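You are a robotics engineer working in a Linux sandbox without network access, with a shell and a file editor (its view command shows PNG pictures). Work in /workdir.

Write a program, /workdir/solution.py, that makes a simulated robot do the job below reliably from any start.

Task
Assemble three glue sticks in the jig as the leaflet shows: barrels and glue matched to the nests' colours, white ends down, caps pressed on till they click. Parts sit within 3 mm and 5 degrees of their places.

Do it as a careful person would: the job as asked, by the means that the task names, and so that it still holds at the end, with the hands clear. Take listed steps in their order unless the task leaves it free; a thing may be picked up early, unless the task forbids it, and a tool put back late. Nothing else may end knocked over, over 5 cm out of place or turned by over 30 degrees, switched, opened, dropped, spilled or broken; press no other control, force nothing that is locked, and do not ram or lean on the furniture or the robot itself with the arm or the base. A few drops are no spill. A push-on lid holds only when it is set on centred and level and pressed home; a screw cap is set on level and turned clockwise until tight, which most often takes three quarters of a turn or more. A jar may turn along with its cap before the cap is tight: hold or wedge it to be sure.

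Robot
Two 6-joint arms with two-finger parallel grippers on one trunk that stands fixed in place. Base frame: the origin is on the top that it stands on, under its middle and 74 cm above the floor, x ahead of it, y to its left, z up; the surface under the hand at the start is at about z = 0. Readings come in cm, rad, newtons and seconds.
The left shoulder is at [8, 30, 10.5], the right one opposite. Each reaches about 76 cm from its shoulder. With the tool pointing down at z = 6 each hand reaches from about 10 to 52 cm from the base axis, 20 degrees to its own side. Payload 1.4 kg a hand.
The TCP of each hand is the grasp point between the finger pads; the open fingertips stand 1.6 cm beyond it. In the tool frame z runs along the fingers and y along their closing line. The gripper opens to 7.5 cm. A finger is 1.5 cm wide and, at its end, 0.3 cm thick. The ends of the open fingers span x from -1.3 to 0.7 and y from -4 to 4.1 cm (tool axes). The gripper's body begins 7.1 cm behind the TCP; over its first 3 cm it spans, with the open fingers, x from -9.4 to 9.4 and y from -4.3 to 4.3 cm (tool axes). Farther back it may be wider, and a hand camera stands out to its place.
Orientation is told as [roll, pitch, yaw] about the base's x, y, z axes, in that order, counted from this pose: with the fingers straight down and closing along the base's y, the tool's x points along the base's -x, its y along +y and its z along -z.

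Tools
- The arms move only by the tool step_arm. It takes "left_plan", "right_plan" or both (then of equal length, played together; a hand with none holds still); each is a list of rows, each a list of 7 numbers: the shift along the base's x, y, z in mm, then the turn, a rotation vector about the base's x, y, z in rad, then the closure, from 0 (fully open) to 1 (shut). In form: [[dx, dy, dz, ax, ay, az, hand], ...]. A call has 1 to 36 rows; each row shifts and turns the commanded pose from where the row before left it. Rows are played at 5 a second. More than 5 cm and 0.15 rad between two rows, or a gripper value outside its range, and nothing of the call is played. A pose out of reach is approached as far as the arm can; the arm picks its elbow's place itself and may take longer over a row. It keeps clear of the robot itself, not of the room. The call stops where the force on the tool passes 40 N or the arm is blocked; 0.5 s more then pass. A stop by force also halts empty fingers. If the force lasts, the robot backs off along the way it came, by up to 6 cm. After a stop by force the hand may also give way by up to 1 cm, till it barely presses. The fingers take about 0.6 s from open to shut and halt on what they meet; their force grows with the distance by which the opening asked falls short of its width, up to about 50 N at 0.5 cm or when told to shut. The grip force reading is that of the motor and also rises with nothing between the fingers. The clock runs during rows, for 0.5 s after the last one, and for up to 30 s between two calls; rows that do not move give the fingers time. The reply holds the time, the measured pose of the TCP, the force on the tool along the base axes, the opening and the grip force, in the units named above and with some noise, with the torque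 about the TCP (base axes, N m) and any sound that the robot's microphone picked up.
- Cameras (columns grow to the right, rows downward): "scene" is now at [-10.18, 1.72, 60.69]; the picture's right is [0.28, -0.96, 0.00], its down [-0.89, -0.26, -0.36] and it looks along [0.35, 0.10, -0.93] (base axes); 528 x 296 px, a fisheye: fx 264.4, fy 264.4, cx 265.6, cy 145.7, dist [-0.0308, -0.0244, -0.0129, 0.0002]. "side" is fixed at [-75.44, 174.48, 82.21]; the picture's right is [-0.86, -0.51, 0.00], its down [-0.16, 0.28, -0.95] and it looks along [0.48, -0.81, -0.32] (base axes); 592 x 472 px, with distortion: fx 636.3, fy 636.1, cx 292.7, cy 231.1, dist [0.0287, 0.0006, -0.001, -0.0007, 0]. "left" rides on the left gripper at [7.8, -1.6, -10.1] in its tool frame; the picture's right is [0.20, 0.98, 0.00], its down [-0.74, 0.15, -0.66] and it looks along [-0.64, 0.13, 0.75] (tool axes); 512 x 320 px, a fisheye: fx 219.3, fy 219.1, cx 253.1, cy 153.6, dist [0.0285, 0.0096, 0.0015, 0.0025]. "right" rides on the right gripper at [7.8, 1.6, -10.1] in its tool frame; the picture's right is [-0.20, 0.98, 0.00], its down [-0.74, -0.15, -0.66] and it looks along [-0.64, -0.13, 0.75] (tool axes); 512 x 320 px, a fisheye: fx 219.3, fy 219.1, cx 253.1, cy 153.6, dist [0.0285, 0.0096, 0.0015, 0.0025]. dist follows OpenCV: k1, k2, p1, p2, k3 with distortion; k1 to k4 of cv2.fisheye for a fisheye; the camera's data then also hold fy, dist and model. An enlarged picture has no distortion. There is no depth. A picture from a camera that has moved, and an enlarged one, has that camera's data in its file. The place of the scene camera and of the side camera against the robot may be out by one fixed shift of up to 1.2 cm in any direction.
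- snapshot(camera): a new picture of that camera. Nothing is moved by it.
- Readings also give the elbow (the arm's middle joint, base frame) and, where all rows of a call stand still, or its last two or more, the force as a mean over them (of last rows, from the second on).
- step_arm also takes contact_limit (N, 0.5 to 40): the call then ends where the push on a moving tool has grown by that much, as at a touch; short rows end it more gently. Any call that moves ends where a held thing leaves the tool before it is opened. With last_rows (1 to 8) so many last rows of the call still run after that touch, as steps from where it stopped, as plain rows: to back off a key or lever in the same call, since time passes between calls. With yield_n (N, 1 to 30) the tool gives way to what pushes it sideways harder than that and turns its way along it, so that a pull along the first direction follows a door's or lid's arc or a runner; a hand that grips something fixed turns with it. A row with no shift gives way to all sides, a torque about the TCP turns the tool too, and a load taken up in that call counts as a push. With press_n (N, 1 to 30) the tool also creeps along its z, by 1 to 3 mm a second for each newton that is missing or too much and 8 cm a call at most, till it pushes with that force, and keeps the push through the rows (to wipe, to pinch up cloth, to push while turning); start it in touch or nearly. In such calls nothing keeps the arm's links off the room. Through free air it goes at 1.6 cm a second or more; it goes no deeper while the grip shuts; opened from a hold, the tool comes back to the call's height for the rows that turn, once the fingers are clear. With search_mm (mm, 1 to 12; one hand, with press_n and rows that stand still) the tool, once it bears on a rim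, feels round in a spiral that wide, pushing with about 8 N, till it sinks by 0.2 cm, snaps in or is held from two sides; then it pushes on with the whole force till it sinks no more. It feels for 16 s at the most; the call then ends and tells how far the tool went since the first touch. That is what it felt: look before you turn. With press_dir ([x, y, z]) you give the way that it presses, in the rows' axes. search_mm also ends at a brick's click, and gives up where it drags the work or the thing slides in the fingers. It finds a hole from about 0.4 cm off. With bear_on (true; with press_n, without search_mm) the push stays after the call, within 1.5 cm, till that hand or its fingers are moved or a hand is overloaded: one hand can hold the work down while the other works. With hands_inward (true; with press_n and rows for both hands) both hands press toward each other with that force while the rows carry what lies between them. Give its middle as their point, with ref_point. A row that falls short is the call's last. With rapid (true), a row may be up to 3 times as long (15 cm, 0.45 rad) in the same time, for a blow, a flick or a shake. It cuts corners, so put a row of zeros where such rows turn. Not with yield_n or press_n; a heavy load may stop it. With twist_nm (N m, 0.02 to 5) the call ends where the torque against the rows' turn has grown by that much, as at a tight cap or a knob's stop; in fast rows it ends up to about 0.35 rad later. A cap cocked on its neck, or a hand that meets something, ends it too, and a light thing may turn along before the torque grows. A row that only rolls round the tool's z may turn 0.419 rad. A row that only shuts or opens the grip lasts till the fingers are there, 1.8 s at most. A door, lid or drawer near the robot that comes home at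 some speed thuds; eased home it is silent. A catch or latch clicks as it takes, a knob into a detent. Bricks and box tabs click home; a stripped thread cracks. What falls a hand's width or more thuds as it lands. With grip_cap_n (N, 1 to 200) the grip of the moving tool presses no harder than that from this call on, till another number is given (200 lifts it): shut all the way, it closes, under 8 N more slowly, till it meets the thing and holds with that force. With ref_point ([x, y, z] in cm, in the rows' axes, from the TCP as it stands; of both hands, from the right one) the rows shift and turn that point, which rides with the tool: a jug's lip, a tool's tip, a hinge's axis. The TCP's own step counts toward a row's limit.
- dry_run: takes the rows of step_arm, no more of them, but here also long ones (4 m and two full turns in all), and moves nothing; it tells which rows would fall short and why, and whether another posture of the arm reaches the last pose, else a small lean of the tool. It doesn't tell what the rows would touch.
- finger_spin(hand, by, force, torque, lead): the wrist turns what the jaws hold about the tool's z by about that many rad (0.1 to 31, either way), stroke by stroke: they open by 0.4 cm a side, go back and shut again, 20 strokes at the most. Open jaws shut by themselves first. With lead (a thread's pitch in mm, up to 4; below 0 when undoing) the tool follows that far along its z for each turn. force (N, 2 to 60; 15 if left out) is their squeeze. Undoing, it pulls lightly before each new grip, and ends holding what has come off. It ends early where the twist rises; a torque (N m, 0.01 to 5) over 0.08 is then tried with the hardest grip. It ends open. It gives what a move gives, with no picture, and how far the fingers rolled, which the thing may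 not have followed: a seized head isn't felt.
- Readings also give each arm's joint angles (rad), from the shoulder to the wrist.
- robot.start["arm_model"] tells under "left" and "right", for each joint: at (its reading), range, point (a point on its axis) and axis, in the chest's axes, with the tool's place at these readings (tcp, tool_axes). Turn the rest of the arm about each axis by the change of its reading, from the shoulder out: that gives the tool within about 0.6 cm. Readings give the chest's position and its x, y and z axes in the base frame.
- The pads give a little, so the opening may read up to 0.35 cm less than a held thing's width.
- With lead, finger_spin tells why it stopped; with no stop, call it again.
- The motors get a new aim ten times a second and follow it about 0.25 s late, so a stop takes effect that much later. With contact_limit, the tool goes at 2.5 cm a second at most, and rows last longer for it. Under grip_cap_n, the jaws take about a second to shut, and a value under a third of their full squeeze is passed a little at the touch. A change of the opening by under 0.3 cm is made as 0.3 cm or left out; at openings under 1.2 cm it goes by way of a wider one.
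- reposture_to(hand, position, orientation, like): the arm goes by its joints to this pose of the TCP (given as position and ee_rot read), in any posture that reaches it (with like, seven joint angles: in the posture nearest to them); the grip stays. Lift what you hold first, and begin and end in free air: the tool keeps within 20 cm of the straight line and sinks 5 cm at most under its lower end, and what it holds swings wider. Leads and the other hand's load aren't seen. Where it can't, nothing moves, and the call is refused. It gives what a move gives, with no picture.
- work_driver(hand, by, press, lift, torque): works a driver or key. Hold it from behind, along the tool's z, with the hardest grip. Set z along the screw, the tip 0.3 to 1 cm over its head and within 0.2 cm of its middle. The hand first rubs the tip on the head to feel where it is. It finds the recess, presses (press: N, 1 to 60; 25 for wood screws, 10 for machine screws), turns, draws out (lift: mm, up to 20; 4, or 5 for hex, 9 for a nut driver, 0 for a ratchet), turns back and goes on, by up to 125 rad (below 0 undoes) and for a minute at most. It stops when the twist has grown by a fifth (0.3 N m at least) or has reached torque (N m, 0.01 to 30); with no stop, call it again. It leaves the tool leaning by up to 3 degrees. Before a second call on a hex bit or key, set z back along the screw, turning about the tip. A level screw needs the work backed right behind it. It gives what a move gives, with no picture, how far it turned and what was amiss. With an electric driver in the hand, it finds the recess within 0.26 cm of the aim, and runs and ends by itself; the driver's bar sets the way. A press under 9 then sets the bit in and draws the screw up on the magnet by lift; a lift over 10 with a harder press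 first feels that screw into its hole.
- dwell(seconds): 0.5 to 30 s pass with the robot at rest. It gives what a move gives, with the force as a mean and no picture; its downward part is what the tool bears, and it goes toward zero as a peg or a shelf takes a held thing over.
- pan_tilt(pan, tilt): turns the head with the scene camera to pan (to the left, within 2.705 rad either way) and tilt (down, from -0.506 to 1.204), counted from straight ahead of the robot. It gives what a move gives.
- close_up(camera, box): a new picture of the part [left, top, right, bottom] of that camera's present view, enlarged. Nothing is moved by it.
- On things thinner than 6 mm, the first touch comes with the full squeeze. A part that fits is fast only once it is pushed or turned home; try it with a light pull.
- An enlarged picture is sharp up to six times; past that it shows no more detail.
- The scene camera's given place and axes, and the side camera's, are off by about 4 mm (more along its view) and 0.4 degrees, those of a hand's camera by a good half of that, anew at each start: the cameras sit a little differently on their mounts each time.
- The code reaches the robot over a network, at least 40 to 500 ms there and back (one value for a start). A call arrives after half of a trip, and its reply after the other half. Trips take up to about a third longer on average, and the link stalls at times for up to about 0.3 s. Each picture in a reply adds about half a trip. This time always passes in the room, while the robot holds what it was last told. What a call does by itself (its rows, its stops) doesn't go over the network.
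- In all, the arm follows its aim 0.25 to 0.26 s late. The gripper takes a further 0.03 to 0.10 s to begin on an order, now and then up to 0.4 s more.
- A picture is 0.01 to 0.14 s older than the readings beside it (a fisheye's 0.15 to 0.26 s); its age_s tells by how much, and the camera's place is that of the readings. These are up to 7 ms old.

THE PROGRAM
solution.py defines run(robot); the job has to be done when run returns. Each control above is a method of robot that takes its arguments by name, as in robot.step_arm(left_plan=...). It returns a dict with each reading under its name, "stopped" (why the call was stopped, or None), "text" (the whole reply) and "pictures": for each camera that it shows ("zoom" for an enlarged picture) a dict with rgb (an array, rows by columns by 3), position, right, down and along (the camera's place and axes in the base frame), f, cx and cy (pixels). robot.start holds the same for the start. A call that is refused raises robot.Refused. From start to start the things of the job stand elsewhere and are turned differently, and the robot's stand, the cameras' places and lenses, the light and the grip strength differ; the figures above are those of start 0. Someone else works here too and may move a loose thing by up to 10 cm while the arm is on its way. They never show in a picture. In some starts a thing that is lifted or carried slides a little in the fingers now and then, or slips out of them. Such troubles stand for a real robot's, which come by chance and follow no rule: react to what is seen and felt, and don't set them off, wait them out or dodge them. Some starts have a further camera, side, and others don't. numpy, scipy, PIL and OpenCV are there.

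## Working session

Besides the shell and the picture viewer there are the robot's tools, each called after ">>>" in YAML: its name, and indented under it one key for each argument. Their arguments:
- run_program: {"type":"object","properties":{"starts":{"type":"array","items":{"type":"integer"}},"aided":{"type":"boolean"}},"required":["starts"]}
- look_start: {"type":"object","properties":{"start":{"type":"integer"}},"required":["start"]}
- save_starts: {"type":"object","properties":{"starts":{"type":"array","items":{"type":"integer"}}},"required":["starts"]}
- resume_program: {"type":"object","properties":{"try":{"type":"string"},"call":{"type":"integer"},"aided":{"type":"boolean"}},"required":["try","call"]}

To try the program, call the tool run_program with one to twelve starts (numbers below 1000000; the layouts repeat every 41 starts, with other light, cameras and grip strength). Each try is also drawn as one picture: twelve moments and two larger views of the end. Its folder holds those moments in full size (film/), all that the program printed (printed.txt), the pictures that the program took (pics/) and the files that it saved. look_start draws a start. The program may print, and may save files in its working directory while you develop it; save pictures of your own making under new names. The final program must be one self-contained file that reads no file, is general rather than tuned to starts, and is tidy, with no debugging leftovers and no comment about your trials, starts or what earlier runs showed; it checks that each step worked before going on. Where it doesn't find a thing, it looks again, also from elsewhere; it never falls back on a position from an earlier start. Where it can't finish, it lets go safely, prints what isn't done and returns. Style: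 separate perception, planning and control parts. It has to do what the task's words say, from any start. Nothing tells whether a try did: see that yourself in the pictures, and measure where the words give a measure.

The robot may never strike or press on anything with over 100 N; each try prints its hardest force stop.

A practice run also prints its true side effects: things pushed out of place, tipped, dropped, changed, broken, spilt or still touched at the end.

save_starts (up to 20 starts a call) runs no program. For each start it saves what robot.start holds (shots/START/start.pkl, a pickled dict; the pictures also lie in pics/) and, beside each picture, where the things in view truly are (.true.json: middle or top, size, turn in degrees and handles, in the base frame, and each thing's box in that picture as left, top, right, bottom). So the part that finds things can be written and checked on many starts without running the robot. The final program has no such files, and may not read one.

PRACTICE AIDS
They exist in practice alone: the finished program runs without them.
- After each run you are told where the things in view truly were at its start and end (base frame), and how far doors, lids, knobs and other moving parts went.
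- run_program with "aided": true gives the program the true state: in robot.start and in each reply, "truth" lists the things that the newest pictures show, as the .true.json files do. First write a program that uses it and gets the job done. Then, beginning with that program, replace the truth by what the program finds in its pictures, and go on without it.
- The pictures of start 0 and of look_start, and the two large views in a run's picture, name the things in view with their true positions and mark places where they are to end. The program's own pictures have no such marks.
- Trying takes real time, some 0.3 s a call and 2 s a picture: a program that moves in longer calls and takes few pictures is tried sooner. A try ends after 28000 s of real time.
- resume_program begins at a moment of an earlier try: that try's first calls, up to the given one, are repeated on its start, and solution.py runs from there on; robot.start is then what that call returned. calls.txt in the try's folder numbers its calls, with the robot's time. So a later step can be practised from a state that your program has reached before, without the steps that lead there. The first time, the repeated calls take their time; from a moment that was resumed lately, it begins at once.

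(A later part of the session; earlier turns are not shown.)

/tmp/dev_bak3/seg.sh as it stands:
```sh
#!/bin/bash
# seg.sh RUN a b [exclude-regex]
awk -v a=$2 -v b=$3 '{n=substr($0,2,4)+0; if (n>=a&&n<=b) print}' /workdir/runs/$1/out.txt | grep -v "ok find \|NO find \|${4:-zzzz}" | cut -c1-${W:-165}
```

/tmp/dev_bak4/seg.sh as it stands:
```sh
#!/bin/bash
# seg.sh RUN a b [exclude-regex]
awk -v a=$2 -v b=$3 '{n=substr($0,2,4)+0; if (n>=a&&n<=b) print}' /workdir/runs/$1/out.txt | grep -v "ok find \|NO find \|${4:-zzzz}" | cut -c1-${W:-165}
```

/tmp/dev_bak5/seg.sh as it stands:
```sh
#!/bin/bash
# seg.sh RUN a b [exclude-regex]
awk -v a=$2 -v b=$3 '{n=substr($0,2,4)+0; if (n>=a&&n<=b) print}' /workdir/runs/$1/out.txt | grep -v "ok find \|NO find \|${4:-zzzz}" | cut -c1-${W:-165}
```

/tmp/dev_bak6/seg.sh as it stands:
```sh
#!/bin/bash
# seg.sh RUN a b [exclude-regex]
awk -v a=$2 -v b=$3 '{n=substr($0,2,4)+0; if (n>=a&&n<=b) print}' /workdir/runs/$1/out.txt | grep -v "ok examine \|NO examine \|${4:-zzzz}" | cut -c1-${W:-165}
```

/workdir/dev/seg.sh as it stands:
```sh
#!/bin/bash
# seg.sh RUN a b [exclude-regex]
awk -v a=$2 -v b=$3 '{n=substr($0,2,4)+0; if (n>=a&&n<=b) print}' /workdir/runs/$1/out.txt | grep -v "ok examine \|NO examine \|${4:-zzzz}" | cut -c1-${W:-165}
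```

View /workdir/start0/pics/000_side.png

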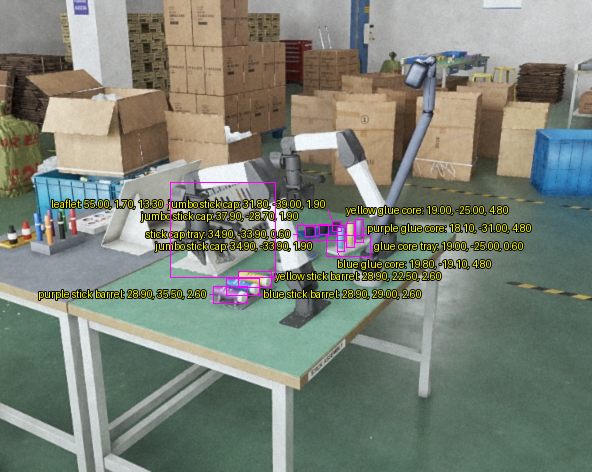

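```bash
cd /workdir; W=175 dev/seg.sh 024_start129 392 570 'settle\|find_mouth\|measure_grip\|survey\|end open' | head -50; echo; W=200 dev/seg.sh 024_start126 639 830 'settle\|find_mouth\|measure_grip\|survey\|end open\|raised\|stops so' | head -40
```

```text
[ 392   654]    >> step_arm heard: thud
[ 392   654] PRINT Setback: the right arm was stopped on its way: dropped on purpose
[ 396   658]   NO seen_in_seat cap None like 0.00 sup 0.15 n 13 d [-0.07  0.03 -0.38] 0.1deg centre [27.6   2.77 11.12] tilt 0.1 true [43.1, -13.2, 1.9] 0
[ 396   658] check_seat cap blue
[ 400   658] choose_transfer cap [ 44.18 -18.21   1.76] right cost 0.8 stage None
[ 403   672]   ok sight cap None like 0.83 sup 0.71 n 70 d [-0.55  0.17 -0.33] 0.8deg centre [ 43.65 -18.03   1.43] tilt 0.8 true [44.6, -18.5, 1.9] 0
[ 405   673]   ok sight cap None like 0.83 sup 0.79 n 77 d [-0.05 -0.01 -0.  ] 0.3deg centre [ 43.61 -18.03   1.42] tilt 1.1 true [44.6, -18.5, 1.9] 0
[ 410   680] take right cap cost 0.8 w 3.47 gamma 15 in_tool [ 0.56 -0.02  2.01]
[ 429   698] line_up off [0.05 0.02 0.44] tilt 0.5 shift [-0.04  0.06  0.03] in_tool [ 0.5  -0.01  2.03]
[ 436   704] lower cap insert short 1.29 off [0.38 0.66 1.29] F [-0.5 -1.3 -1.6]
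[ 441   710] rock foot [28.45  3.64 12.14]
[ 446   714] lower cap insert short 2.86 off [0.6  0.94 2.86] F [-0.5 -1.9 -1.1]
[ 463   727] line_up off [-0.02 -0.    0.47] tilt 0.4 shift [ 0.02 -0.1   0.03] in_tool [ 0.49 -0.01  2.05]
[ 471   734] lower cap insert short 1.03 off [0.29 0.74 1.03] F [-1.6 -2.3 -1.8]
[ 476   740] rock foot [28.51  3.51 11.86]
[ 481   745] lower cap insert short 2.47 off [0.37 1.   2.47] F [-1.  -1.4 -1.1]
[ 498   756] line_up off [-0.01  0.03  0.47] tilt 0.1 shift [-0.11 -0.01  0.05] in_tool [ 0.5  -0.02  2.03]
[ 505   762] lower cap insert short 1.33 off [0.32 0.69 1.33] F [-1.5 -3.1 -2.7]
[ 509   768] rock foot [28.29  3.58 11.65]
[ 516   774] lower cap insert short 1.26 off [0.31 0.86 1.26] F [-0.7 -2.3 -2.1]
[ 545   796] line_up off [ 0.12 -0.    0.56] tilt 0.6 shift [-0.14  0.03  0.05] in_tool [ 0.48 -0.02  2.02]
[ 552   802] lower cap insert short 1.50 off [0.35 0.68 1.5 ] F [-0.4 -0.4 -1. ]
[ 557   808] rock foot [28.59  4.34 12.87]
[ 565   816] lower cap insert short 1.37 off [0.39 0.97 1.37] F [-0.7 -2.6 -2.9]
[ 566   817] PRINT Setback: the cap does not go in

[ 639  1206] PRINT Setback: the left arm was stopped on its way: dropped on purpose
[ 643  1212]   NO seen_in_seat cap None like 0.23 sup 0.50 n 38 d [-0.38 -0.03 -2.06] 0.5deg centre [27.85 20.16  9.44] tilt 0.5 true [34.0, -3.3, 1.9] 0
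[ 643  1212] check_seat cap purple
[ 662  1261] choose_transfer cap [34.36 -3.2   1.74] left cost 1.8 stage None
[ 665  1269]   ok sight cap None like 0.75 sup 0.80 n 78 d [ 0.07 -0.17  0.65] 0.6deg centre [34.42 -3.36  2.39] tilt 0.3 true [34.0, -3.3, 1.9] 0
[ 667  1270]   ok sight cap None like 0.74 sup 0.81 n 79 d [-0.02 -0.    0.  ] 0.2deg centre [34.4  -3.36  2.39] tilt 0.5 true [34.0, -3.3, 1.9] 0
[ 673  1278] take left cap cost 1.8 w 3.46 gamma 20 in_tool [0.56 0.15 1.83]
[ 691  1293] line_up off [ 0.01 -0.04  0.5 ] tilt 0.5 shift [ 0.03  0.12 -0.  ] in_tool [0.57 0.08 1.83]
[ 695  1297] lower cap insert short 0.07 off [0.05 0.02 0.07] F [ 0.6 -0.7  0.1]
[ 700  1302]    >> step_arm heard: snap
[ 701  1303] press True foot [28.2  20.34  9.99] Fmax 14.9 F [-2.1 -0.6 -1.7]
[ 704  1306]   ok seen_in_seat cap None like 0.78 sup 0.90 n 74 d [-0.    0.09 -0.1 ] 0.6deg centre [28.28 20.39 11.4 ] tilt 0.6 true [28.0, 20.0, 11.5] 0
[ 705  1310] place cap purple
[ 724  1342] choose_transfer cap [ 30.39 -14.42   1.75] right cost 2.5 stage (array([ 20.25, -17.26,   1.8 ]), array([0., 1., 0.]), 0.25)
[ 727  1366]   ok sight cap None like 0.72 sup 0.82 n 80 d [-0.62 -0.3  -0.46] 1.1deg centre [ 29.75 -14.74   1.29] tilt 178.6 true [30.0, -14.7, 1.9] 180
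[ 729  1368]   ok sight cap None like 0.72 sup 0.81 n 79 d [ 0.02 -0.1   0.  ] 0.1deg centre [ 29.77 -14.85   1.29] tilt 178.5 true [30.0, -14.7, 1.9] 180
[ 741  1382] take right cap cost 2.5 w 3.73 gamma 116 in_tool [-0.05 -0.13 -2.15]
[ 741  1382] PRINT Setback: the cap cannot be brought there with this grip
[ 758  1402] lower cap set down short 3.44 off [0.28 0.1  3.44] F [-1.2 -1.1 -1. ]
[ 763  1409]   NO seen_in_seat cap None like 0.17 sup 0.22 n 20 d [-0.07 -0.02 -0.51] 0.3deg centre [28.16 27.68 10.99] tilt 0.3 true [28.0, 20.0, 11.5] 0
[ 763  1409] check_seat cap yellow
[ 768  1409] choose_transfer cap [ 26.85 -18.39   1.89] right cost 8.0 stage None
[ 771  1441]   ok sight cap None like 0.81 sup 0.87 n 85 d [-0.73 -0.5  -0.59] 1.6deg centre [ 26.15 -18.86   1.3 ] tilt 89.9 true [26.4, -18.4, 2.2] 90
[ 774  1443]   ok sight cap None like 0.82 sup 0.87 n 85 d [-0.01 -0.1   0.26] 0.3deg centre [ 26.13 -18.96   1.55] tilt 90.2 true [26.4, -18.4, 2.2] 90
[ 782  1458] PRINT Setback: the fingers do not get hold of the cap
[ 787  1465]   NO seen_in_seat cap None like 0.16 sup 0.22 n 20 d [-0.07 -0.03 -0.54] 0.3deg centre [28.16 27.66 10.96] tilt 0.3 true [28.0, 20.0, 11.5] 0
[ 787  1465] check_seat cap yellow
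[ 792  1465] choose_transfer cap [ 26.17 -20.67   2.13] right cost 6.2 stage None
[ 795  1494]   ok sight cap None like 0.90 sup 0.77 n 75 d [-0.67 -0.66 -0.49] 2.4deg centre [ 25.49 -21.35   1.58] tilt 89.2 true [25.8, -20.8, 2.2] 90
[ 797  1495]   ok sight cap None like 0.89 sup 0.83 n 81 d [ 0.12 -0.03 -0.1 ] 0.3deg centre [ 25.61 -21.39   1.49] tilt 89.2 true [25.8, -20.8, 2.2] 90
[ 802  1501] PRINT Setback: the right hand was stopped: stopped in row 2 (right hand): the force on the tool passed its limit at 40 N (the readings are from after the stop); the commanded pose is now 
[ 806  1508]   NO seen_in_seat cap None like 0.14 sup 0.24 n 21 d [-0.07 -0.03 -0.52] 0.3deg centre [28.17 27.66 10.98] tilt 0.3 true [28.0, 20.0, 11.5] 0
[ 806  1508] check_seat cap yellow
[ 810  1508] choose_transfer cap [ 26.11 -20.63   2.02] right cost 7.8 stage None
[ 813  1531]   ok sight cap None like 0.84 sup 0.78 n 76 d [-0.59 -0.7  -0.62] 1.4deg centre [ 25.54 -21.3    1.42] tilt 88.3 true [25.8, -20.7, 2.2] 90
[ 816  1533]   ok sight cap None like 0.90 sup 0.92 n 90 d [-0.03  0.02  0.05] 1.9deg centre [ 25.5  -21.29   1.43] tilt 90.1 true [25.8, -20.7, 2.2] 90
[ 820  1538] PRINT Setback: the right hand was stopped: stopped in row 2 (right hand): the force on the tool passed its limit at 40 N (the readings are from after the stop); the commanded pose is now 
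[ 824  1545]   NO seen_in_seat cap None like 0.14 sup 0.23 n 20 d [-0.07 -0.01 -0.51] 0.4deg centre [28.16 27.68 10.99] tilt 0.4 true [28.0, 20.0, 11.5] 0
[ 824  1545] check_seat cap yellow
```

```bash
cd /workdir; ls; ls dev; wc -l dev/p*.py; cat dev/build.sh; ls runs | tail -30
```

```text
__pycache__
dev
final.py
pics
runs
shots
solution.py
start0
view
build.sh
calls.py
devlib.py
ds.py
e1.py
e2.py
e3.py
e4.py
e5.py
exp_base.py
jigfit.py
joints.py
kin0.py
mont.py
moved.py
multi.py
p1_base.py
p2_see.py
p2b_survey.py
p3_plan.py
p4_ctrl.py
p5_task.py
p9_dev.py
replay.py
seg.sh
show.py
slides.py
sub.py
sum.py
t_acc.py
t_bar.py
t_conf.py
t_crop.py
t_dark.py
t_dark2.py
t_fall.py
t_jig.py
t_lag.py
t_mouth.py
t_neg.py
t_open.py
t_plan.py
t_press.py
t_press2.py
t_prof.py
t_refit.py
t_replay.py
t_rough.py
t_round.py
t_shape.py
t_stuck.py
t_survey.py
t_zoom.py
track.py
vis0.py
   142 dev/p1_base.py
   439 dev/p2_see.py
   348 dev/p2b_survey.py
   441 dev/p3_plan.py
   200 dev/p4_ctrl.py
   485 dev/p5_task.py
    96 dev/p9_dev.py
  2151 total
#!/bin/bash
cd /workdir/dev
cat p1_base.py p2_see.py p2b_survey.py p3_plan.py p4_ctrl.py p5_task.py > ../final.py
if [ "$1" = final ]; then cp ../final.py ../solution.py; else cat ../final.py p9_dev.py > ../solution.py; echo "DROPS=dict($1)" >> ../solution.py; fi
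python3 -m py_compile ../solution.py && wc -l ../solution.py
017_start3
021_start10
021_start23
021_start3
022_start100
022_start101
022_start103
022_start104
022_start107
022_start108
022_start109
022_start110
022_start112
022_start114
023_start123
023_start124
023_start125
023_start127
023_start129
023_start130
023_start134
023_start136
024_start123
024_start124
024_start125
024_start126
024_start128
024_start129
024_start130
024_start131
```

```bash
cd /workdir; cat dev/p1_base.py dev/p2_see.py
```

```text
"""Assembles three glue sticks in their jig: barrels, then glue cores, then caps.

The head camera surveys the bench. Each arm calibrates its joint readings on the jig with its hand
camera, and that camera then guides every grasp and every insertion. Lengths are in cm, angles in
rad, and poses are 4 x 4 matrices in the base frame.
"""
import contextlib
import itertools
from dataclasses import dataclass, replace

import cv2
import numpy as np
from scipy.ndimage import gaussian_filter1d
from scipy.optimize import least_squares
from scipy.sparse.csgraph import dijkstra
from scipy.spatial import ConvexHull
from scipy.spatial.transform import Rotation

# ======================================================================================
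# Geometry
# ======================================================================================

EX, EY, UP = np.eye(3)


def norm(v):
    return np.linalg.norm(v, axis=-1)


def unit(v):
    return v / (norm(v)[..., None] + 1e-12)


def turn(vector):
    """Rotation matrices of rotation vectors."""
    vector = np.asarray(vector, float)
    return Rotation.from_rotvec(vector.reshape(-1, 3)).as_matrix().reshape(vector.shape + (3,))


def turn_vector(matrix):
    """Rotation vectors of rotation matrices."""
    return Rotation.from_matrix(matrix.reshape(-1, 3, 3)).as_rotvec().reshape(matrix.shape[:-1])


def nearest_rotation(matrix):
    u, _, vt = np.linalg.svd(np.array(matrix, float))
    return u @ vt


def make_pose(position=(0, 0, 0), rotation=np.eye(3)):
    position = np.asarray(position, float)
    pose = np.zeros(np.broadcast_shapes(position.shape[:-1], rotation.shape[:-2]) + (4, 4))
    pose[..., :3, :3], pose[..., :3, 3], pose[..., 3, 3] = rotation, position, 1
    return pose


def origin(pose):
    return pose[..., :3, 3]


def axis_of(pose):
    return pose[..., :3, 2]


def inverse(pose):
    return np.linalg.inv(pose)


def carry(pose, points):
    """Points (k, 3) of a pose's own frame, in the outer frame."""
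    return np.asarray(points, float) @ np.swapaxes(pose[..., :3, :3], -1, -2) + origin(pose)[..., None, :]


def raised(pose, height):
    return make_pose(np.multiply.outer(height, UP)) @ pose


def swing(start, end):
    """The smallest rotation that takes one direction to another."""
    normal = np.cross(start, end)
    normal = np.where(norm(normal)[..., None] > 1e-9, normal, EY)
    angle = np.arccos(np.clip(np.sum(unit(start) * unit(end), -1), -1, 1))
    return turn(unit(normal) * angle[..., None])


def angle_between(a, b):
    return np.arccos(np.clip(np.sum(unit(a) * unit(b), -1), -1, 1))


def heading(yaw):
    return np.stack([np.cos(yaw), np.sin(yaw), np.zeros_like(yaw)], -1)


def axial_pose(foot, axis):
    """A pose with z along the axis, y level and x as far down as it can be."""
    yaw, lean = np.arctan2(axis[..., 1], axis[..., 0]), angle_between(axis, UP)
    return make_pose(foot, turn(np.multiply.outer(yaw, UP)) @ turn(np.multiply.outer(lean, EY)))


def twist_between(start, end):
    """Shift of the origin and rotation vector that take one pose to another."""
    rotation = end[..., :3, :3] @ np.swapaxes(start[..., :3, :3], -1, -2)
    return np.concatenate([origin(end) - origin(start), turn_vector(rotation)], -1)


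def motion(twist, pivot):
    """The rigid motion that turns about a pivot and then shifts."""
    rotation = turn(twist[..., 3:])
    return make_pose(pivot + twist[..., :3] - rotation @ pivot, rotation)


class Solid:
    """A convex body: an obstacle to the arms and to the view."""

    def __init__(self, corners):
        corners = np.asarray(corners, float)
        planes = np.unique(ConvexHull(corners).equations.round(5), axis=0)
        self.normals, self.offsets = planes[:, :3], planes[:, 3]
        self.low, self.high = corners.min(0), corners.max(0)

    @classmethod
    def box(cls, pose, xs, ys, zs):
        return cls(carry(pose, list(itertools.product(xs, ys, zs))))

    @classmethod
    def rod(cls, start, end, radius):
        ring = radius * heading(np.arange(12) * np.pi / 6) @ swing(UP, end - start).T
        return cls(np.vstack([start + ring, end + ring]))

    def distance(self, points):
        return (points @ self.normals.T + self.offsets).max(-1)

    def hides(self, eye, points, margin=0.0):
        """Whether the line of sight to each point passes through the body."""
        start = self.normals @ eye + self.offsets - margin
        rate = (points - eye) @ self.normals.T
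        crossing = -start / np.where(np.abs(rate) < 1e-9, 1e-9, rate)
        enter = np.where(rate < 0, crossing, 0).max(-1)
        leave = np.where(rate >= 0, crossing, 1).min(-1)
        return np.maximum(enter, 0) < np.minimum(leave, 1)


# ======================================================================================
# Perception
# ======================================================================================

HUES = {"yellow": 48, "purple": 279, "blue": 210}
TONES = (*HUES, "label", "pale", "dark", "bench", "shade", "any")
TONE = {name: index for index, name in enumerate(TONES)}


def ramp(value, zero, one):
    return np.clip((value - zero) / (one - zero), 0, 1)


def camera_pose(picture):
    axes = nearest_rotation([picture["right"], picture["down"], picture["along"]])
    return make_pose(picture["position"], axes.T)


class Lens:
    """The projection of a fisheye camera or of an enlarged, undistorted picture."""

    def __init__(self, picture):
        self.focal = np.array([picture["f"], picture.get("fy", picture["f"])])
        self.centre = np.array([picture["cx"], picture["cy"]])
        self.bend = picture["dist"] if picture.get("model") == "fisheye" else None
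        self.size = np.array(np.shape(picture["rgb"])[1::-1])

    def project(self, local):
        if self.bend is None:
            return self.centre + self.focal * local[..., :2] / np.maximum(local[..., 2:], 1e-2)
        radial = norm(local[..., :2]) + 1e-9
        angle = np.arctan2(radial, local[..., 2])
        bent = angle * np.polyval([*self.bend[::-1], 1], np.minimum(angle, 1.4) ** 2)
        return self.centre + self.focal * local[..., :2] * (bent / radial)[..., None]

    def covers(self, pixels, border=3):
        return ((pixels >= border) & (pixels <= self.size - 1 - border)).all(-1)


class View:
    """A picture, the best known pose of its camera, and each pixel's likeness to each tone."""

    def __init__(self, picture, pose, gains):
        self.lens, self.pose, self.eye = Lens(picture), pose, origin(pose)
        self.image = cv2.GaussianBlur(np.asarray(picture["rgb"], np.float32), (0, 0), 0.8)
        balanced = self.image * np.float32(gains) / 255
        hue, saturation, value = cv2.split(cv2.cvtColor(balanced, cv2.COLOR_RGB2HSV))

        def near(centre, width):
            return ramp(np.abs((hue - centre + 180) % 360 - 180), width + 10, width)

        vivid = ramp(saturation, 0.13, 0.24) * ramp(value * saturation, 0.015, 0.04)
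        colours = [near(centre, 22) * vivid for centre in HUES.values()]
        bench = near(140, 38) * ramp(saturation, 0.08, 0.18)
        level = np.median(value[bench > 0.5]) if (bench > 0.5).mean() > 0.03 else 0.62
        red, green, _ = cv2.split(balanced / np.float32(max(level, 0.6)))
        dark = ramp(green, 0.72, 0.52) * ramp(np.abs(green - red + 0.04), 0.13, 0.085)
        pale = ramp(saturation, 0.26, 0.16) * ramp(value / level, 0.5, 0.75) * (1 - bench)
        shade = ramp(value / level, 0.4, 0.2)
        self.tones = np.stack([*colours, np.max(colours, 0), pale, dark, bench, shade, np.ones_like(hue)])

    def project(self, points):
        return self.lens.project((points - self.eye) @ self.pose[:3, :3])

    def tone_at(self, pixels, tones):
        column, row = np.moveaxis(np.clip(np.rint(pixels), 0, self.lens.size - 1).astype(int), -1, 0)
        return self.tones[tones, row, column]

    def colour_at(self, pixels):
        """Interpolated colours at pixels (n, m, 2)."""
        return cv2.remap(self.image, pixels.astype(np.float32), None, cv2.INTER_LINEAR,
                         borderMode=cv2.BORDER_REPLICATE)

    def shows(self, points, blinds):
        shown = self.lens.covers(self.project(points))
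        for solid in blinds:
            shown &= ~solid.hides(self.eye, points, 0.08)
        return shown


@dataclass
class Edges:
    """Points on a model's edges, with the direction to the side on which their tone lies."""
    points: np.ndarray
    tangents: np.ndarray
    inward: np.ndarray
    tones: np.ndarray
    facing: np.ndarray

    @classmethod
    def joined(cls, pieces):
        shapes = (3,), (3,), (3,), (), ()
        return cls(*(np.concatenate([np.broadcast_to(piece[i], (len(piece[0]),) + shape) for piece in pieces])
                     for i, shape in enumerate(shapes)))


@dataclass(frozen=True)
class Shape:
    """A round part. Its frame has the origin in the end that goes down and z along its axis."""
    length: float
    radius: float
    bed: float      # mean height of what it may lie on
    walls: tuple    # (from, to, radius, tone)
    rings: tuple    # (height, radius, tone, side of the tone along z or 0 on an end face, end that shows all of it)


KINDS = ("barrel", "core", "cap")    # in the order of assembly
BARREL_WALLS = (0.3, 1.3, 1.675, "pale"), (1.7, 8.5, 1.675, "own"), (9.0, 10.2, 1.51, "own")
BARREL_RINGS = ((0.0, 1.48, "pale", 1, -1), (1.41, 1.65, "own", 1, 0), (8.4, 1.69, "any", -1, 0),
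                (8.8, 1.65, "any", -1, 0))
SHAPES = {
    "barrel": Shape(10.4, 1.65, 0.6, BARREL_WALLS,
                    (*BARREL_RINGS, (10.4, 1.51, "own", -1, 1), (10.4, 1.33, "any", 0, 1))),
    "filled barrel": Shape(11.0, 1.65, 0.6, (*BARREL_WALLS, (10.65, 10.8, 1.2, "own")),
                           (*BARREL_RINGS, (10.4, 1.51, "any", -1, 0), (10.4, 1.33, "any", -1, 0),
                            (11.0, 1.08, "own", -1, 1))),
    "core": Shape(8.8, 1.25, 0.25, ((0.3, 1.1, 1.24, "pale"), (1.4, 8.5, 1.2, "own")),
                  ((0.18, 1.22, "pale", 1, -1), (1.22, 1.22, "own", 1, 0), (8.8, 1.08, "own", -1, 1))),
    "cap": Shape(2.9, 1.8, 0.25, ((0.1, 2.7, 1.78, "dark"),),
                 ((0.0, 1.78, "dark", 1, -1), (2.9, 1.7, "dark", -1, 1))),
}


def sight_axes(poses, eye):
    """Directions from a round thing's axis towards the eye and across; the eye's distance and height."""
    sight = eye - origin(poses)
    height = np.sum(sight * axis_of(poses), -1)
    radial = sight - height[..., None] * axis_of(poses)
    return unit(radial), np.cross(axis_of(poses), unit(radial)), norm(radial), height


def silhouette(pose, eye, low, high, radius, tone):
    """The two straight outlines of a cylinder."""
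    toward, across, distance, _ = sight_axes(pose, eye)
    centres = carry(pose, np.outer(np.linspace(low, high, int((high - low) / 0.2) + 2), UP))
    rim = np.arccos(min(radius / distance, 1))
    for side in (-1, 1):
        out = np.cos(rim) * toward + side * np.sin(rim) * across
        yield centres + radius * out, axis_of(pose), -out, tone, distance > 2 * radius


class RoundModel:
    """How a barrel, a core or a cap looks."""

    def __init__(self, kind, colour):
        self.shape = SHAPES[kind]
        self.tone = {**TONE, "own": TONE[colour or "dark"]}

    def probes(self, poses, eye):
        """Points that should (weight > 0) or should not (weight < 0) show a tone."""
        shape, own = self.shape, self.tone["own"]
        toward, across, distance, height = sight_axes(poses, eye)
        rows = []
        for low, high, radius, tone in shape.walls:
            for level in np.linspace(low + 0.1, high - 0.1, int(high - low + 2)):
                for angle in (-1.0, -0.45, 0.45, 1.0):
                    rows.append((level, radius * np.cos(angle), radius * np.sin(angle), self.tone[tone], 1, 0))
                rows += [(level, 0.15, side * (radius + 0.35), own, -1.5, 0) for side in (-1, 1)]
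                if self.tone[tone] != own:
                    rows += [(level, 0.9 * radius, side * 0.4 * radius, own, -1, 0) for side in (-1, 1)]
        for level, end, (*_, radius, tone) in ((0, -1, shape.walls[0]), (shape.length, 1, shape.walls[-1])):
            for x, y, _ in heading(np.linspace(-1.2, 1.2, 7)):
                rows.append((level + 0.2 * end, (radius + 0.3) * x, (radius + 0.3) * y, own, -1.5, end))
                rows.append((level - 0.3 * end, (radius - 0.2) * x, (radius - 0.2) * y, self.tone[tone], 1, end))
        level, depth, side, tones, weights, end = np.array(rows).T
        face_shows = end * (height[..., None] - level) > 0.6 * distance[..., None] * (weights > 0)
        depth = np.where(face_shows, -depth, depth)
        points = (origin(poses)[..., None, :] + level[:, None] * axis_of(poses)[..., None, :]
                  + depth[..., None] * toward[..., None, :] + side[:, None] * across[..., None, :])
        return points, tones.astype(int), weights

    def edges(self, pose, eye):
        foot, axis = origin(pose), axis_of(pose)
        toward, across, distance, height = sight_axes(pose, eye)
        pieces = []
        for low, high, radius, tone in self.shape.walls:
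            pieces += silhouette(pose, eye, low, high, radius, self.tone[tone])
        angles = (np.arange(48) + 0.5) * np.pi / 24
        out = np.outer(np.cos(angles), toward) + np.outer(np.sin(angles), across)
        for level, radius, tone, side, end in self.shape.rings:
            near = (distance * np.cos(angles) > radius + 0.12 * distance) & (side != 0)
            open_end = end * (height - level) > 0.05 * distance
            inward = np.where(near[:, None], side * axis, -out)
            tones = np.where(open_end & (near | (tone == "dark")), TONE["any"], self.tone[tone])
            pieces.append((foot + level * axis + radius * out, np.cross(axis, out), inward, tones, near | open_end))
        return Edges.joined(pieces)


def cap_end_is_open(view, face, blinds):
    """Whether the end of a cap at this pose shows the shaded hollow or the even top; None if it is not clear."""
    radii = np.array([0.3, 0.6, 0.9, 1.15, 1.3, 1.4, 1.6, 1.66, 1.72])
    points = carry(face, np.multiply.outer(radii, heading(np.arange(24) * np.pi / 12)))
    if abs(unit(view.eye - origin(face)) @ axis_of(face)) < 0.3 or view.shows(points, blinds).mean() < 0.9:
        return None
    grey = view.colour_at(view.project(points)).mean(-1) + 1e-3
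    evenness = np.divide(*np.percentile(grey[:5], (10, 90)))
    inside_to_rim = np.median(grey[4:6].min(0) / grey[6:].max(0))
    flatness = 0.35 * evenness + 0.65 * inside_to_rim
    return None if 0.5 < flatness < 0.57 else bool(flatness <= 0.5)


class JigModel:
    """The jig: three nests in a row along y on a plate, each with a colour label on its -x side."""
    NESTS = (7.5, 0.0, -7.5)
    FLOOR, RIM, RADIUS = 1.2, 4.0, 2.4
    PLATE_X, PLATE_Y = (-4.5, 3.4), (-11.96, 11.96)
    LABEL_X, LABEL_Y = (-4.1, -2.7), 2.0
    WALLS = [Solid.rod(nest * EY, nest * EY + 4.0 * UP, 2.4) for nest in NESTS]

    def __init__(self, colours):
        self.colours = colours

    @classmethod
    def label_points(cls, nest):
        return np.array([(x, nest + y, cls.FLOOR) for x in (-3.8, -3.4, -3.0) for y in (-1.6, -0.8, 0, 0.8, 1.6)])

    @classmethod
    def plate_points(cls):
        return np.array([(x, y, cls.FLOOR) for x in (-3.9, -3.0, 2.6) for y in (-11.0, -4.7, -2.8, 2.8, 4.7, 11.0)])

    def probes(self, poses, eye):
        labels = [(self.label_points(nest), colour, 1) for nest, colour in zip(self.NESTS, self.colours)]
        around = [(x, nest + y, self.FLOOR) for nest in self.NESTS
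                  for x, y in [*itertools.product((-4.6, -2.3), (-1.7, 1.7)), (-4.6, 0), (-3.4, -2.6), (-3.4, 2.6)]]
        bench = [(x, y, 0) for x in (-5.8, 6.5) for y in np.linspace(-11, 11, 6)]
        groups = (*labels, (around, "label", -1.5), (self.plate_points(), "bench", -1), (bench, "bench", 1))
        return grouped_probes(poses, groups)

    def edges(self, pose, eye):
        pieces = []
        out = heading(np.arange(40) * np.pi / 20)
        viewpoint = carry(inverse(pose), [eye])[0]
        for nest in self.NESTS:
            pieces += silhouette(make_pose(nest * EY), viewpoint, self.FLOOR + 0.3, self.RIM - 0.2, self.RADIUS, TONE["any"])
            for radius, level in ((self.RADIUS, self.RIM), (1.91, self.RIM), (1.706, self.RIM - 0.22)):
                points = np.array([0, nest, level]) + radius * out
                sight = unit(viewpoint - points)
                facing = (sight[:, 2] > 0.1) & ((level == self.RIM) | (sight[:, 2] > np.sum(sight * out, 1) + 0.05))
                pieces.append((points, np.cross(UP, out), -out, TONE["any"], facing))
            pieces += self._outline(self.LABEL_X, (nest - self.LABEL_Y, nest + self.LABEL_Y), 0.3, "label")
        pieces += self._outline(self.PLATE_X, self.PLATE_Y, 0.8, "any")
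        edges, rotation = Edges.joined(pieces), pose[:3, :3]
        points = carry(pose, edges.points)
        for nest, wall in zip(self.NESTS, self.WALLS):
            own = (edges.points[:, 2] > self.FLOOR) & (np.abs(edges.points[:, 1] - nest) < self.RADIUS + 0.1)
            edges.facing &= own | ~wall.hides(viewpoint, edges.points, 0.15)
        return Edges(points, edges.tangents @ rotation.T, edges.inward @ rotation.T, edges.tones, edges.facing)

    def _outline(self, xs, ys, step, tone):
        corners = np.array([(xs[i], ys[j], self.FLOOR) for i, j in ((0, 0), (1, 0), (1, 1), (0, 1))])
        for start, end in zip(corners, np.roll(corners, -1, 0)):
            points = np.linspace(start, end, int(norm(end - start) / step) + 2)[1:-1]
            yield points, unit(end - start), np.cross(UP, unit(end - start)), TONE[tone], True


class LeafletModel:
    """The leaflet on its stand: origin in the middle of its lower edge, x towards the back."""
    HALF_WIDTH, HEIGHT, LEAN, DEPTH = 21.1, 26.3, 0.53, 19.3

    def probes(self, poses, eye):
        along, heights = np.linspace(-20.3, 20.3, 15), (2, 6, 10, 14, 18, 22)
        sheet = [(self.LEAN * z, y, z) for z in (0.6, 1.2) for y in along]
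        sheet += [(self.LEAN * z, y, z) for z in heights for y in along[[0, -1]]]
        beside = [(self.LEAN * z, y, z) for z in heights for y in (-22, 22)]
        front = [(x, y, 0) for x in (-0.9, -2.0) for y in along]
        groups = (sheet, "pale", 1), (beside, "pale", -1), (front, "pale", -0.5), (front, "bench", 0.5)
        return grouped_probes(poses, groups)

    def solid(self, pose):
        side = (0, 0), (self.LEAN * self.HEIGHT, self.HEIGHT), (self.LEAN * self.HEIGHT + 2, self.HEIGHT), (self.DEPTH, 0)
        return Solid(carry(pose, [(x, y, z) for x, z in side for y in (-self.HALF_WIDTH, self.HALF_WIDTH)]))


def grouped_probes(poses, groups):
    points = np.vstack([group[0] for group in groups])
    tones = np.concatenate([[TONE[tone]] * len(members) for members, tone, _ in groups])
    weights = np.concatenate([[weight] * len(members) for members, _, weight in groups])
    return carry(poses, points), tones, weights


class Guess:
    """An expected pose with its uncertainty: shifts and turns about a pivot, one sigma each."""

    def __init__(self, pose, shifts, turns, pivot=None):
        self.pose, self.pivot = pose, origin(pose) if pivot is None else pivot
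        self.spread = np.array([[*shift, 0, 0, 0] for shift in shifts] + [[0, 0, 0, *axis] for axis in turns])

    def at(self, sigmas):
        return motion(sigmas @ self.spread, self.pivot) @ self.pose


@dataclass
class Sighting:
    pose: np.ndarray
    likeness: float          # agreement of the tones, at most 1
    support: float           # share of the visible edge points that the picture confirms
    count: int               # number of confirmed edge points
    sigmas: np.ndarray       # where it lies from the guess
    covariance: np.ndarray   # of the twist about the eye, from the picture alone

    @property
    def sure(self):
        return self.support > 0.5 and self.count >= 30 and self.merit > 0.72

    @property
    def merit(self):
        return self.support + 0.5 * self.likeness

    @property
    def credit(self):
        return self.merit - 0.01 * self.sigmas @ self.sigmas


def likeness(view, model, poses, blinds=()):
    """How well the picture's tones agree with the model at each pose; hidden probes count little."""
    points, tones, weights = model.probes(poses, view.eye)
    shown = view.shows(points, blinds)
    agreement = (view.tone_at(view.project(points), tones) * shown) @ weights
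    positive = np.maximum(weights, 0)
    return agreement / (0.8 * (shown @ positive) + 0.2 * positive.sum())


def blinds_near(view, model, guess, blinds):
    """The bodies that may hide part of the model."""
    steps = 2 * np.eye(len(guess.spread))
    points = model.probes(guess.at(np.vstack([steps, -steps])), view.eye)[0]
    return [solid for solid in blinds if solid.hides(view.eye, points, 0.3).any()]


def search(view, model, guess, blinds, seed=0, rounds=10, samples=160):
    """Cross-entropy search for the pose whose tones agree best; returns it in sigmas of the guess."""
    random, size = np.random.default_rng(seed), len(guess.spread)
    mean, covariance = np.zeros(size), 1.7 * np.eye(size)
    for _ in range(rounds):
        tries = np.vstack([mean, random.multivariate_normal(mean, covariance, samples)])
        scores = likeness(view, model, guess.at(tries), blinds) - 0.008 * (tries ** 2).sum(1)
        best = tries[np.argsort(-scores)[:samples // 10]]
        mean, covariance = best.mean(0), 0.7 * np.cov(best.T) + 0.25 * covariance
    return mean


def edge_pixels(view, edges):
    """Where a model's edge points lie in a picture, with their tangents and outward normals there."""
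    pixels = view.project(edges.points)
    tangents = unit(view.project(edges.points + 0.01 * edges.tangents) - pixels)
    normals = tangents[:, ::-1] * [1, -1]
    inward = view.project(edges.points + 0.01 * edges.inward) - pixels
    return pixels, tangents, normals * np.where(np.sum(normals * inward, 1) > 0, -1, 1)[:, None]


def scan(view, model, guess, blinds, count=4):
    """The shifts of the guess, in sigmas, that lay the model's edges on the most contrast in the picture."""
    edges = model.edges(guess.pose, view.eye)
    used = edges.facing & view.shows(edges.points, blinds)
    if used.sum() >= 20:
        tries = np.random.default_rng(0).normal(0, 1.7, (5000, 3))
        shifts, normals = tries @ guess.spread[:3, :3], edge_pixels(view, edges)[2][used]
        pixels = view.project(edges.points[used] + shifts[:, None])
        contrast = norm(view.colour_at(pixels + 2.5 * normals) - view.colour_at(pixels - 2.5 * normals))
        scores = (np.minimum(contrast, 40) * view.lens.covers(pixels)).mean(1)
        for _ in range(count):
            best = scores.argmax()
            scores[norm(shifts - shifts[best]) < 0.4] = 0
            yield np.pad(tries[best], (0, len(guess.spread) - 3))


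def find_edges(view, edges, reach):
    """For each model edge point the nearest fitting edge of the picture, along its normal."""
    pixels, tangents, normals = edge_pixels(view, edges)
    steps = np.arange(-reach - 3, reach + 3.1, 0.5)
    lines = pixels[:, None] + steps[:, None] * normals[:, None]
    profile = sum(view.colour_at(lines + side * tangents[:, None]) for side in (-1.5, 0, 1.5)) / 3
    slope = 2 * norm(gaussian_filter1d(profile, 1.5, axis=1, order=1))
    inside, outside = (view.tone_at(lines + side * normals[:, None], edges.tones[:, None]) for side in (-3, 3))
    inside = np.maximum(inside, 0.3 * view.tone_at(lines - 3 * normals[:, None], TONE["shade"]))
    fitting = np.where(edges.tones[:, None] == TONE["any"], 1, 0.05 + inside * (1 - 0.75 * outside))
    peak = (slope >= np.roll(slope, 1, 1)) & (slope > np.roll(slope, -1, 1)) & (np.abs(steps) <= reach)
    merit = peak * (slope > 2.0) * np.sqrt(slope) * fitting * np.exp(-(steps / reach) ** 2)
    rows, best = np.arange(len(pixels)), np.clip(merit.argmax(1), 1, len(steps) - 2)
    before, at, after = (slope[rows, best + k] for k in (-1, 0, 1))
    offset = steps[best] + 0.5 * np.clip(0.5 * (before - after) / (before - 2 * at + after - 1e-6), -0.5, 0.5)
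    found = (merit[rows, best] > 0) & (fitting[rows, best] > 0.12)
    return offset, normals, found


def fit_edges(view, model, guess, blinds, sigmas, farthest=0.5):
    """Moves the model from a rough pose onto the picture's edges, looking for them ever less far."""
    reaches = np.array([0.5, 0.4, 0.3, 0.2, 0.13, 0.09, 0.06, 0.06])
    pixels_per_cm = view.lens.focal[0] / norm(origin(guess.pose) - view.eye)
    for reach in np.maximum(reaches[reaches <= farthest] * pixels_per_cm, 2.5):
        edges = model.edges(guess.at(sigmas), view.eye)
        visible = edges.facing & view.shows(edges.points, blinds)
        offset, normals, found = find_edges(view, edges, reach)
        found &= visible

        def shift_by(steps, points=edges.points, normals=normals):
            return np.sum((view.project(carry(steps, points)) - view.project(points)) * normals, -1).T / 1e-3

        nudges = guess.at(sigmas + 1e-3 * np.eye(len(sigmas))) @ inverse(guess.at(sigmas))
        jacobian, step = shift_by(nudges), np.zeros(len(sigmas))
        for _ in range(6):
            residual = offset - jacobian @ step
            weights = found / (1 + (residual / (reach / 4)) ** 2) / max(1.5, reach / 2) ** 2
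            step = np.linalg.solve(jacobian.T * weights @ jacobian + np.eye(len(sigmas)),
                                   jacobian.T @ (weights * offset) - sigmas)
        sigmas = sigmas + step
    confirmed = found & (np.abs(residual) < max(1.2, 0.03 * pixels_per_cm))
    jacobian = shift_by(motion(1e-3 * np.eye(6), view.eye))
    covariance = np.linalg.inv(jacobian.T * (weights * confirmed) @ jacobian + 1e-2 * np.eye(6))
    pose = guess.at(sigmas)
    return Sighting(pose, float(likeness(view, model, pose, blinds)), confirmed.sum() / max(visible.sum(), 1),
                    int(confirmed.sum()), sigmas, covariance)


def locate(view, model, guess, blinds=(), thorough=True):
    """Fits the model's edges from the guess, then from other starts until the fit is good."""
    blinds = blinds_near(view, model, guess, blinds)
    along = np.linalg.lstsq(guess.spread.T, [*axis_of(guess.pose), 0, 0, 0], rcond=None)[0]    # one cm, in sigmas
    shifts = np.eye(len(along))[:3]
    best = fit_edges(view, model, guess, blinds, 0 * along)

    def improve(enough, starts, farthest=0.5):
        nonlocal best
        starts = iter(starts)
        while not (best.sure and best.support > enough) and (start := next(starts, None)) is not None:
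            best = max(best, fit_edges(view, model, guess, blinds, start, farthest), key=lambda fit: fit.credit)

    def both_ways(*steps):
        return [sign * step for step in steps for sign in (1, -1)]

    improve(0.85, (search(view, model, guess, blinds, seed) for seed in [0]))
    if thorough:
        improve(0.85, both_ways(min(0.45, 1.5 / norm(along)) * along))
        improve(0.7, both_ways(*1.6 * shifts, 1.2 * unit(along), 2.4 * unit(along)))
        improve(0.65, scan(view, model, guess, blinds), 0.3)
        improve(0.6, (search(view, model, guess, blinds, seed) for seed in (1, 2)))
        nudges = both_ways(0.25 * along, *0.15 * shifts / norm(guess.spread[:3])[:, None])
        improve(0.75, (best.sigmas + nudge for nudge in nudges), 0.13)
    return best
```

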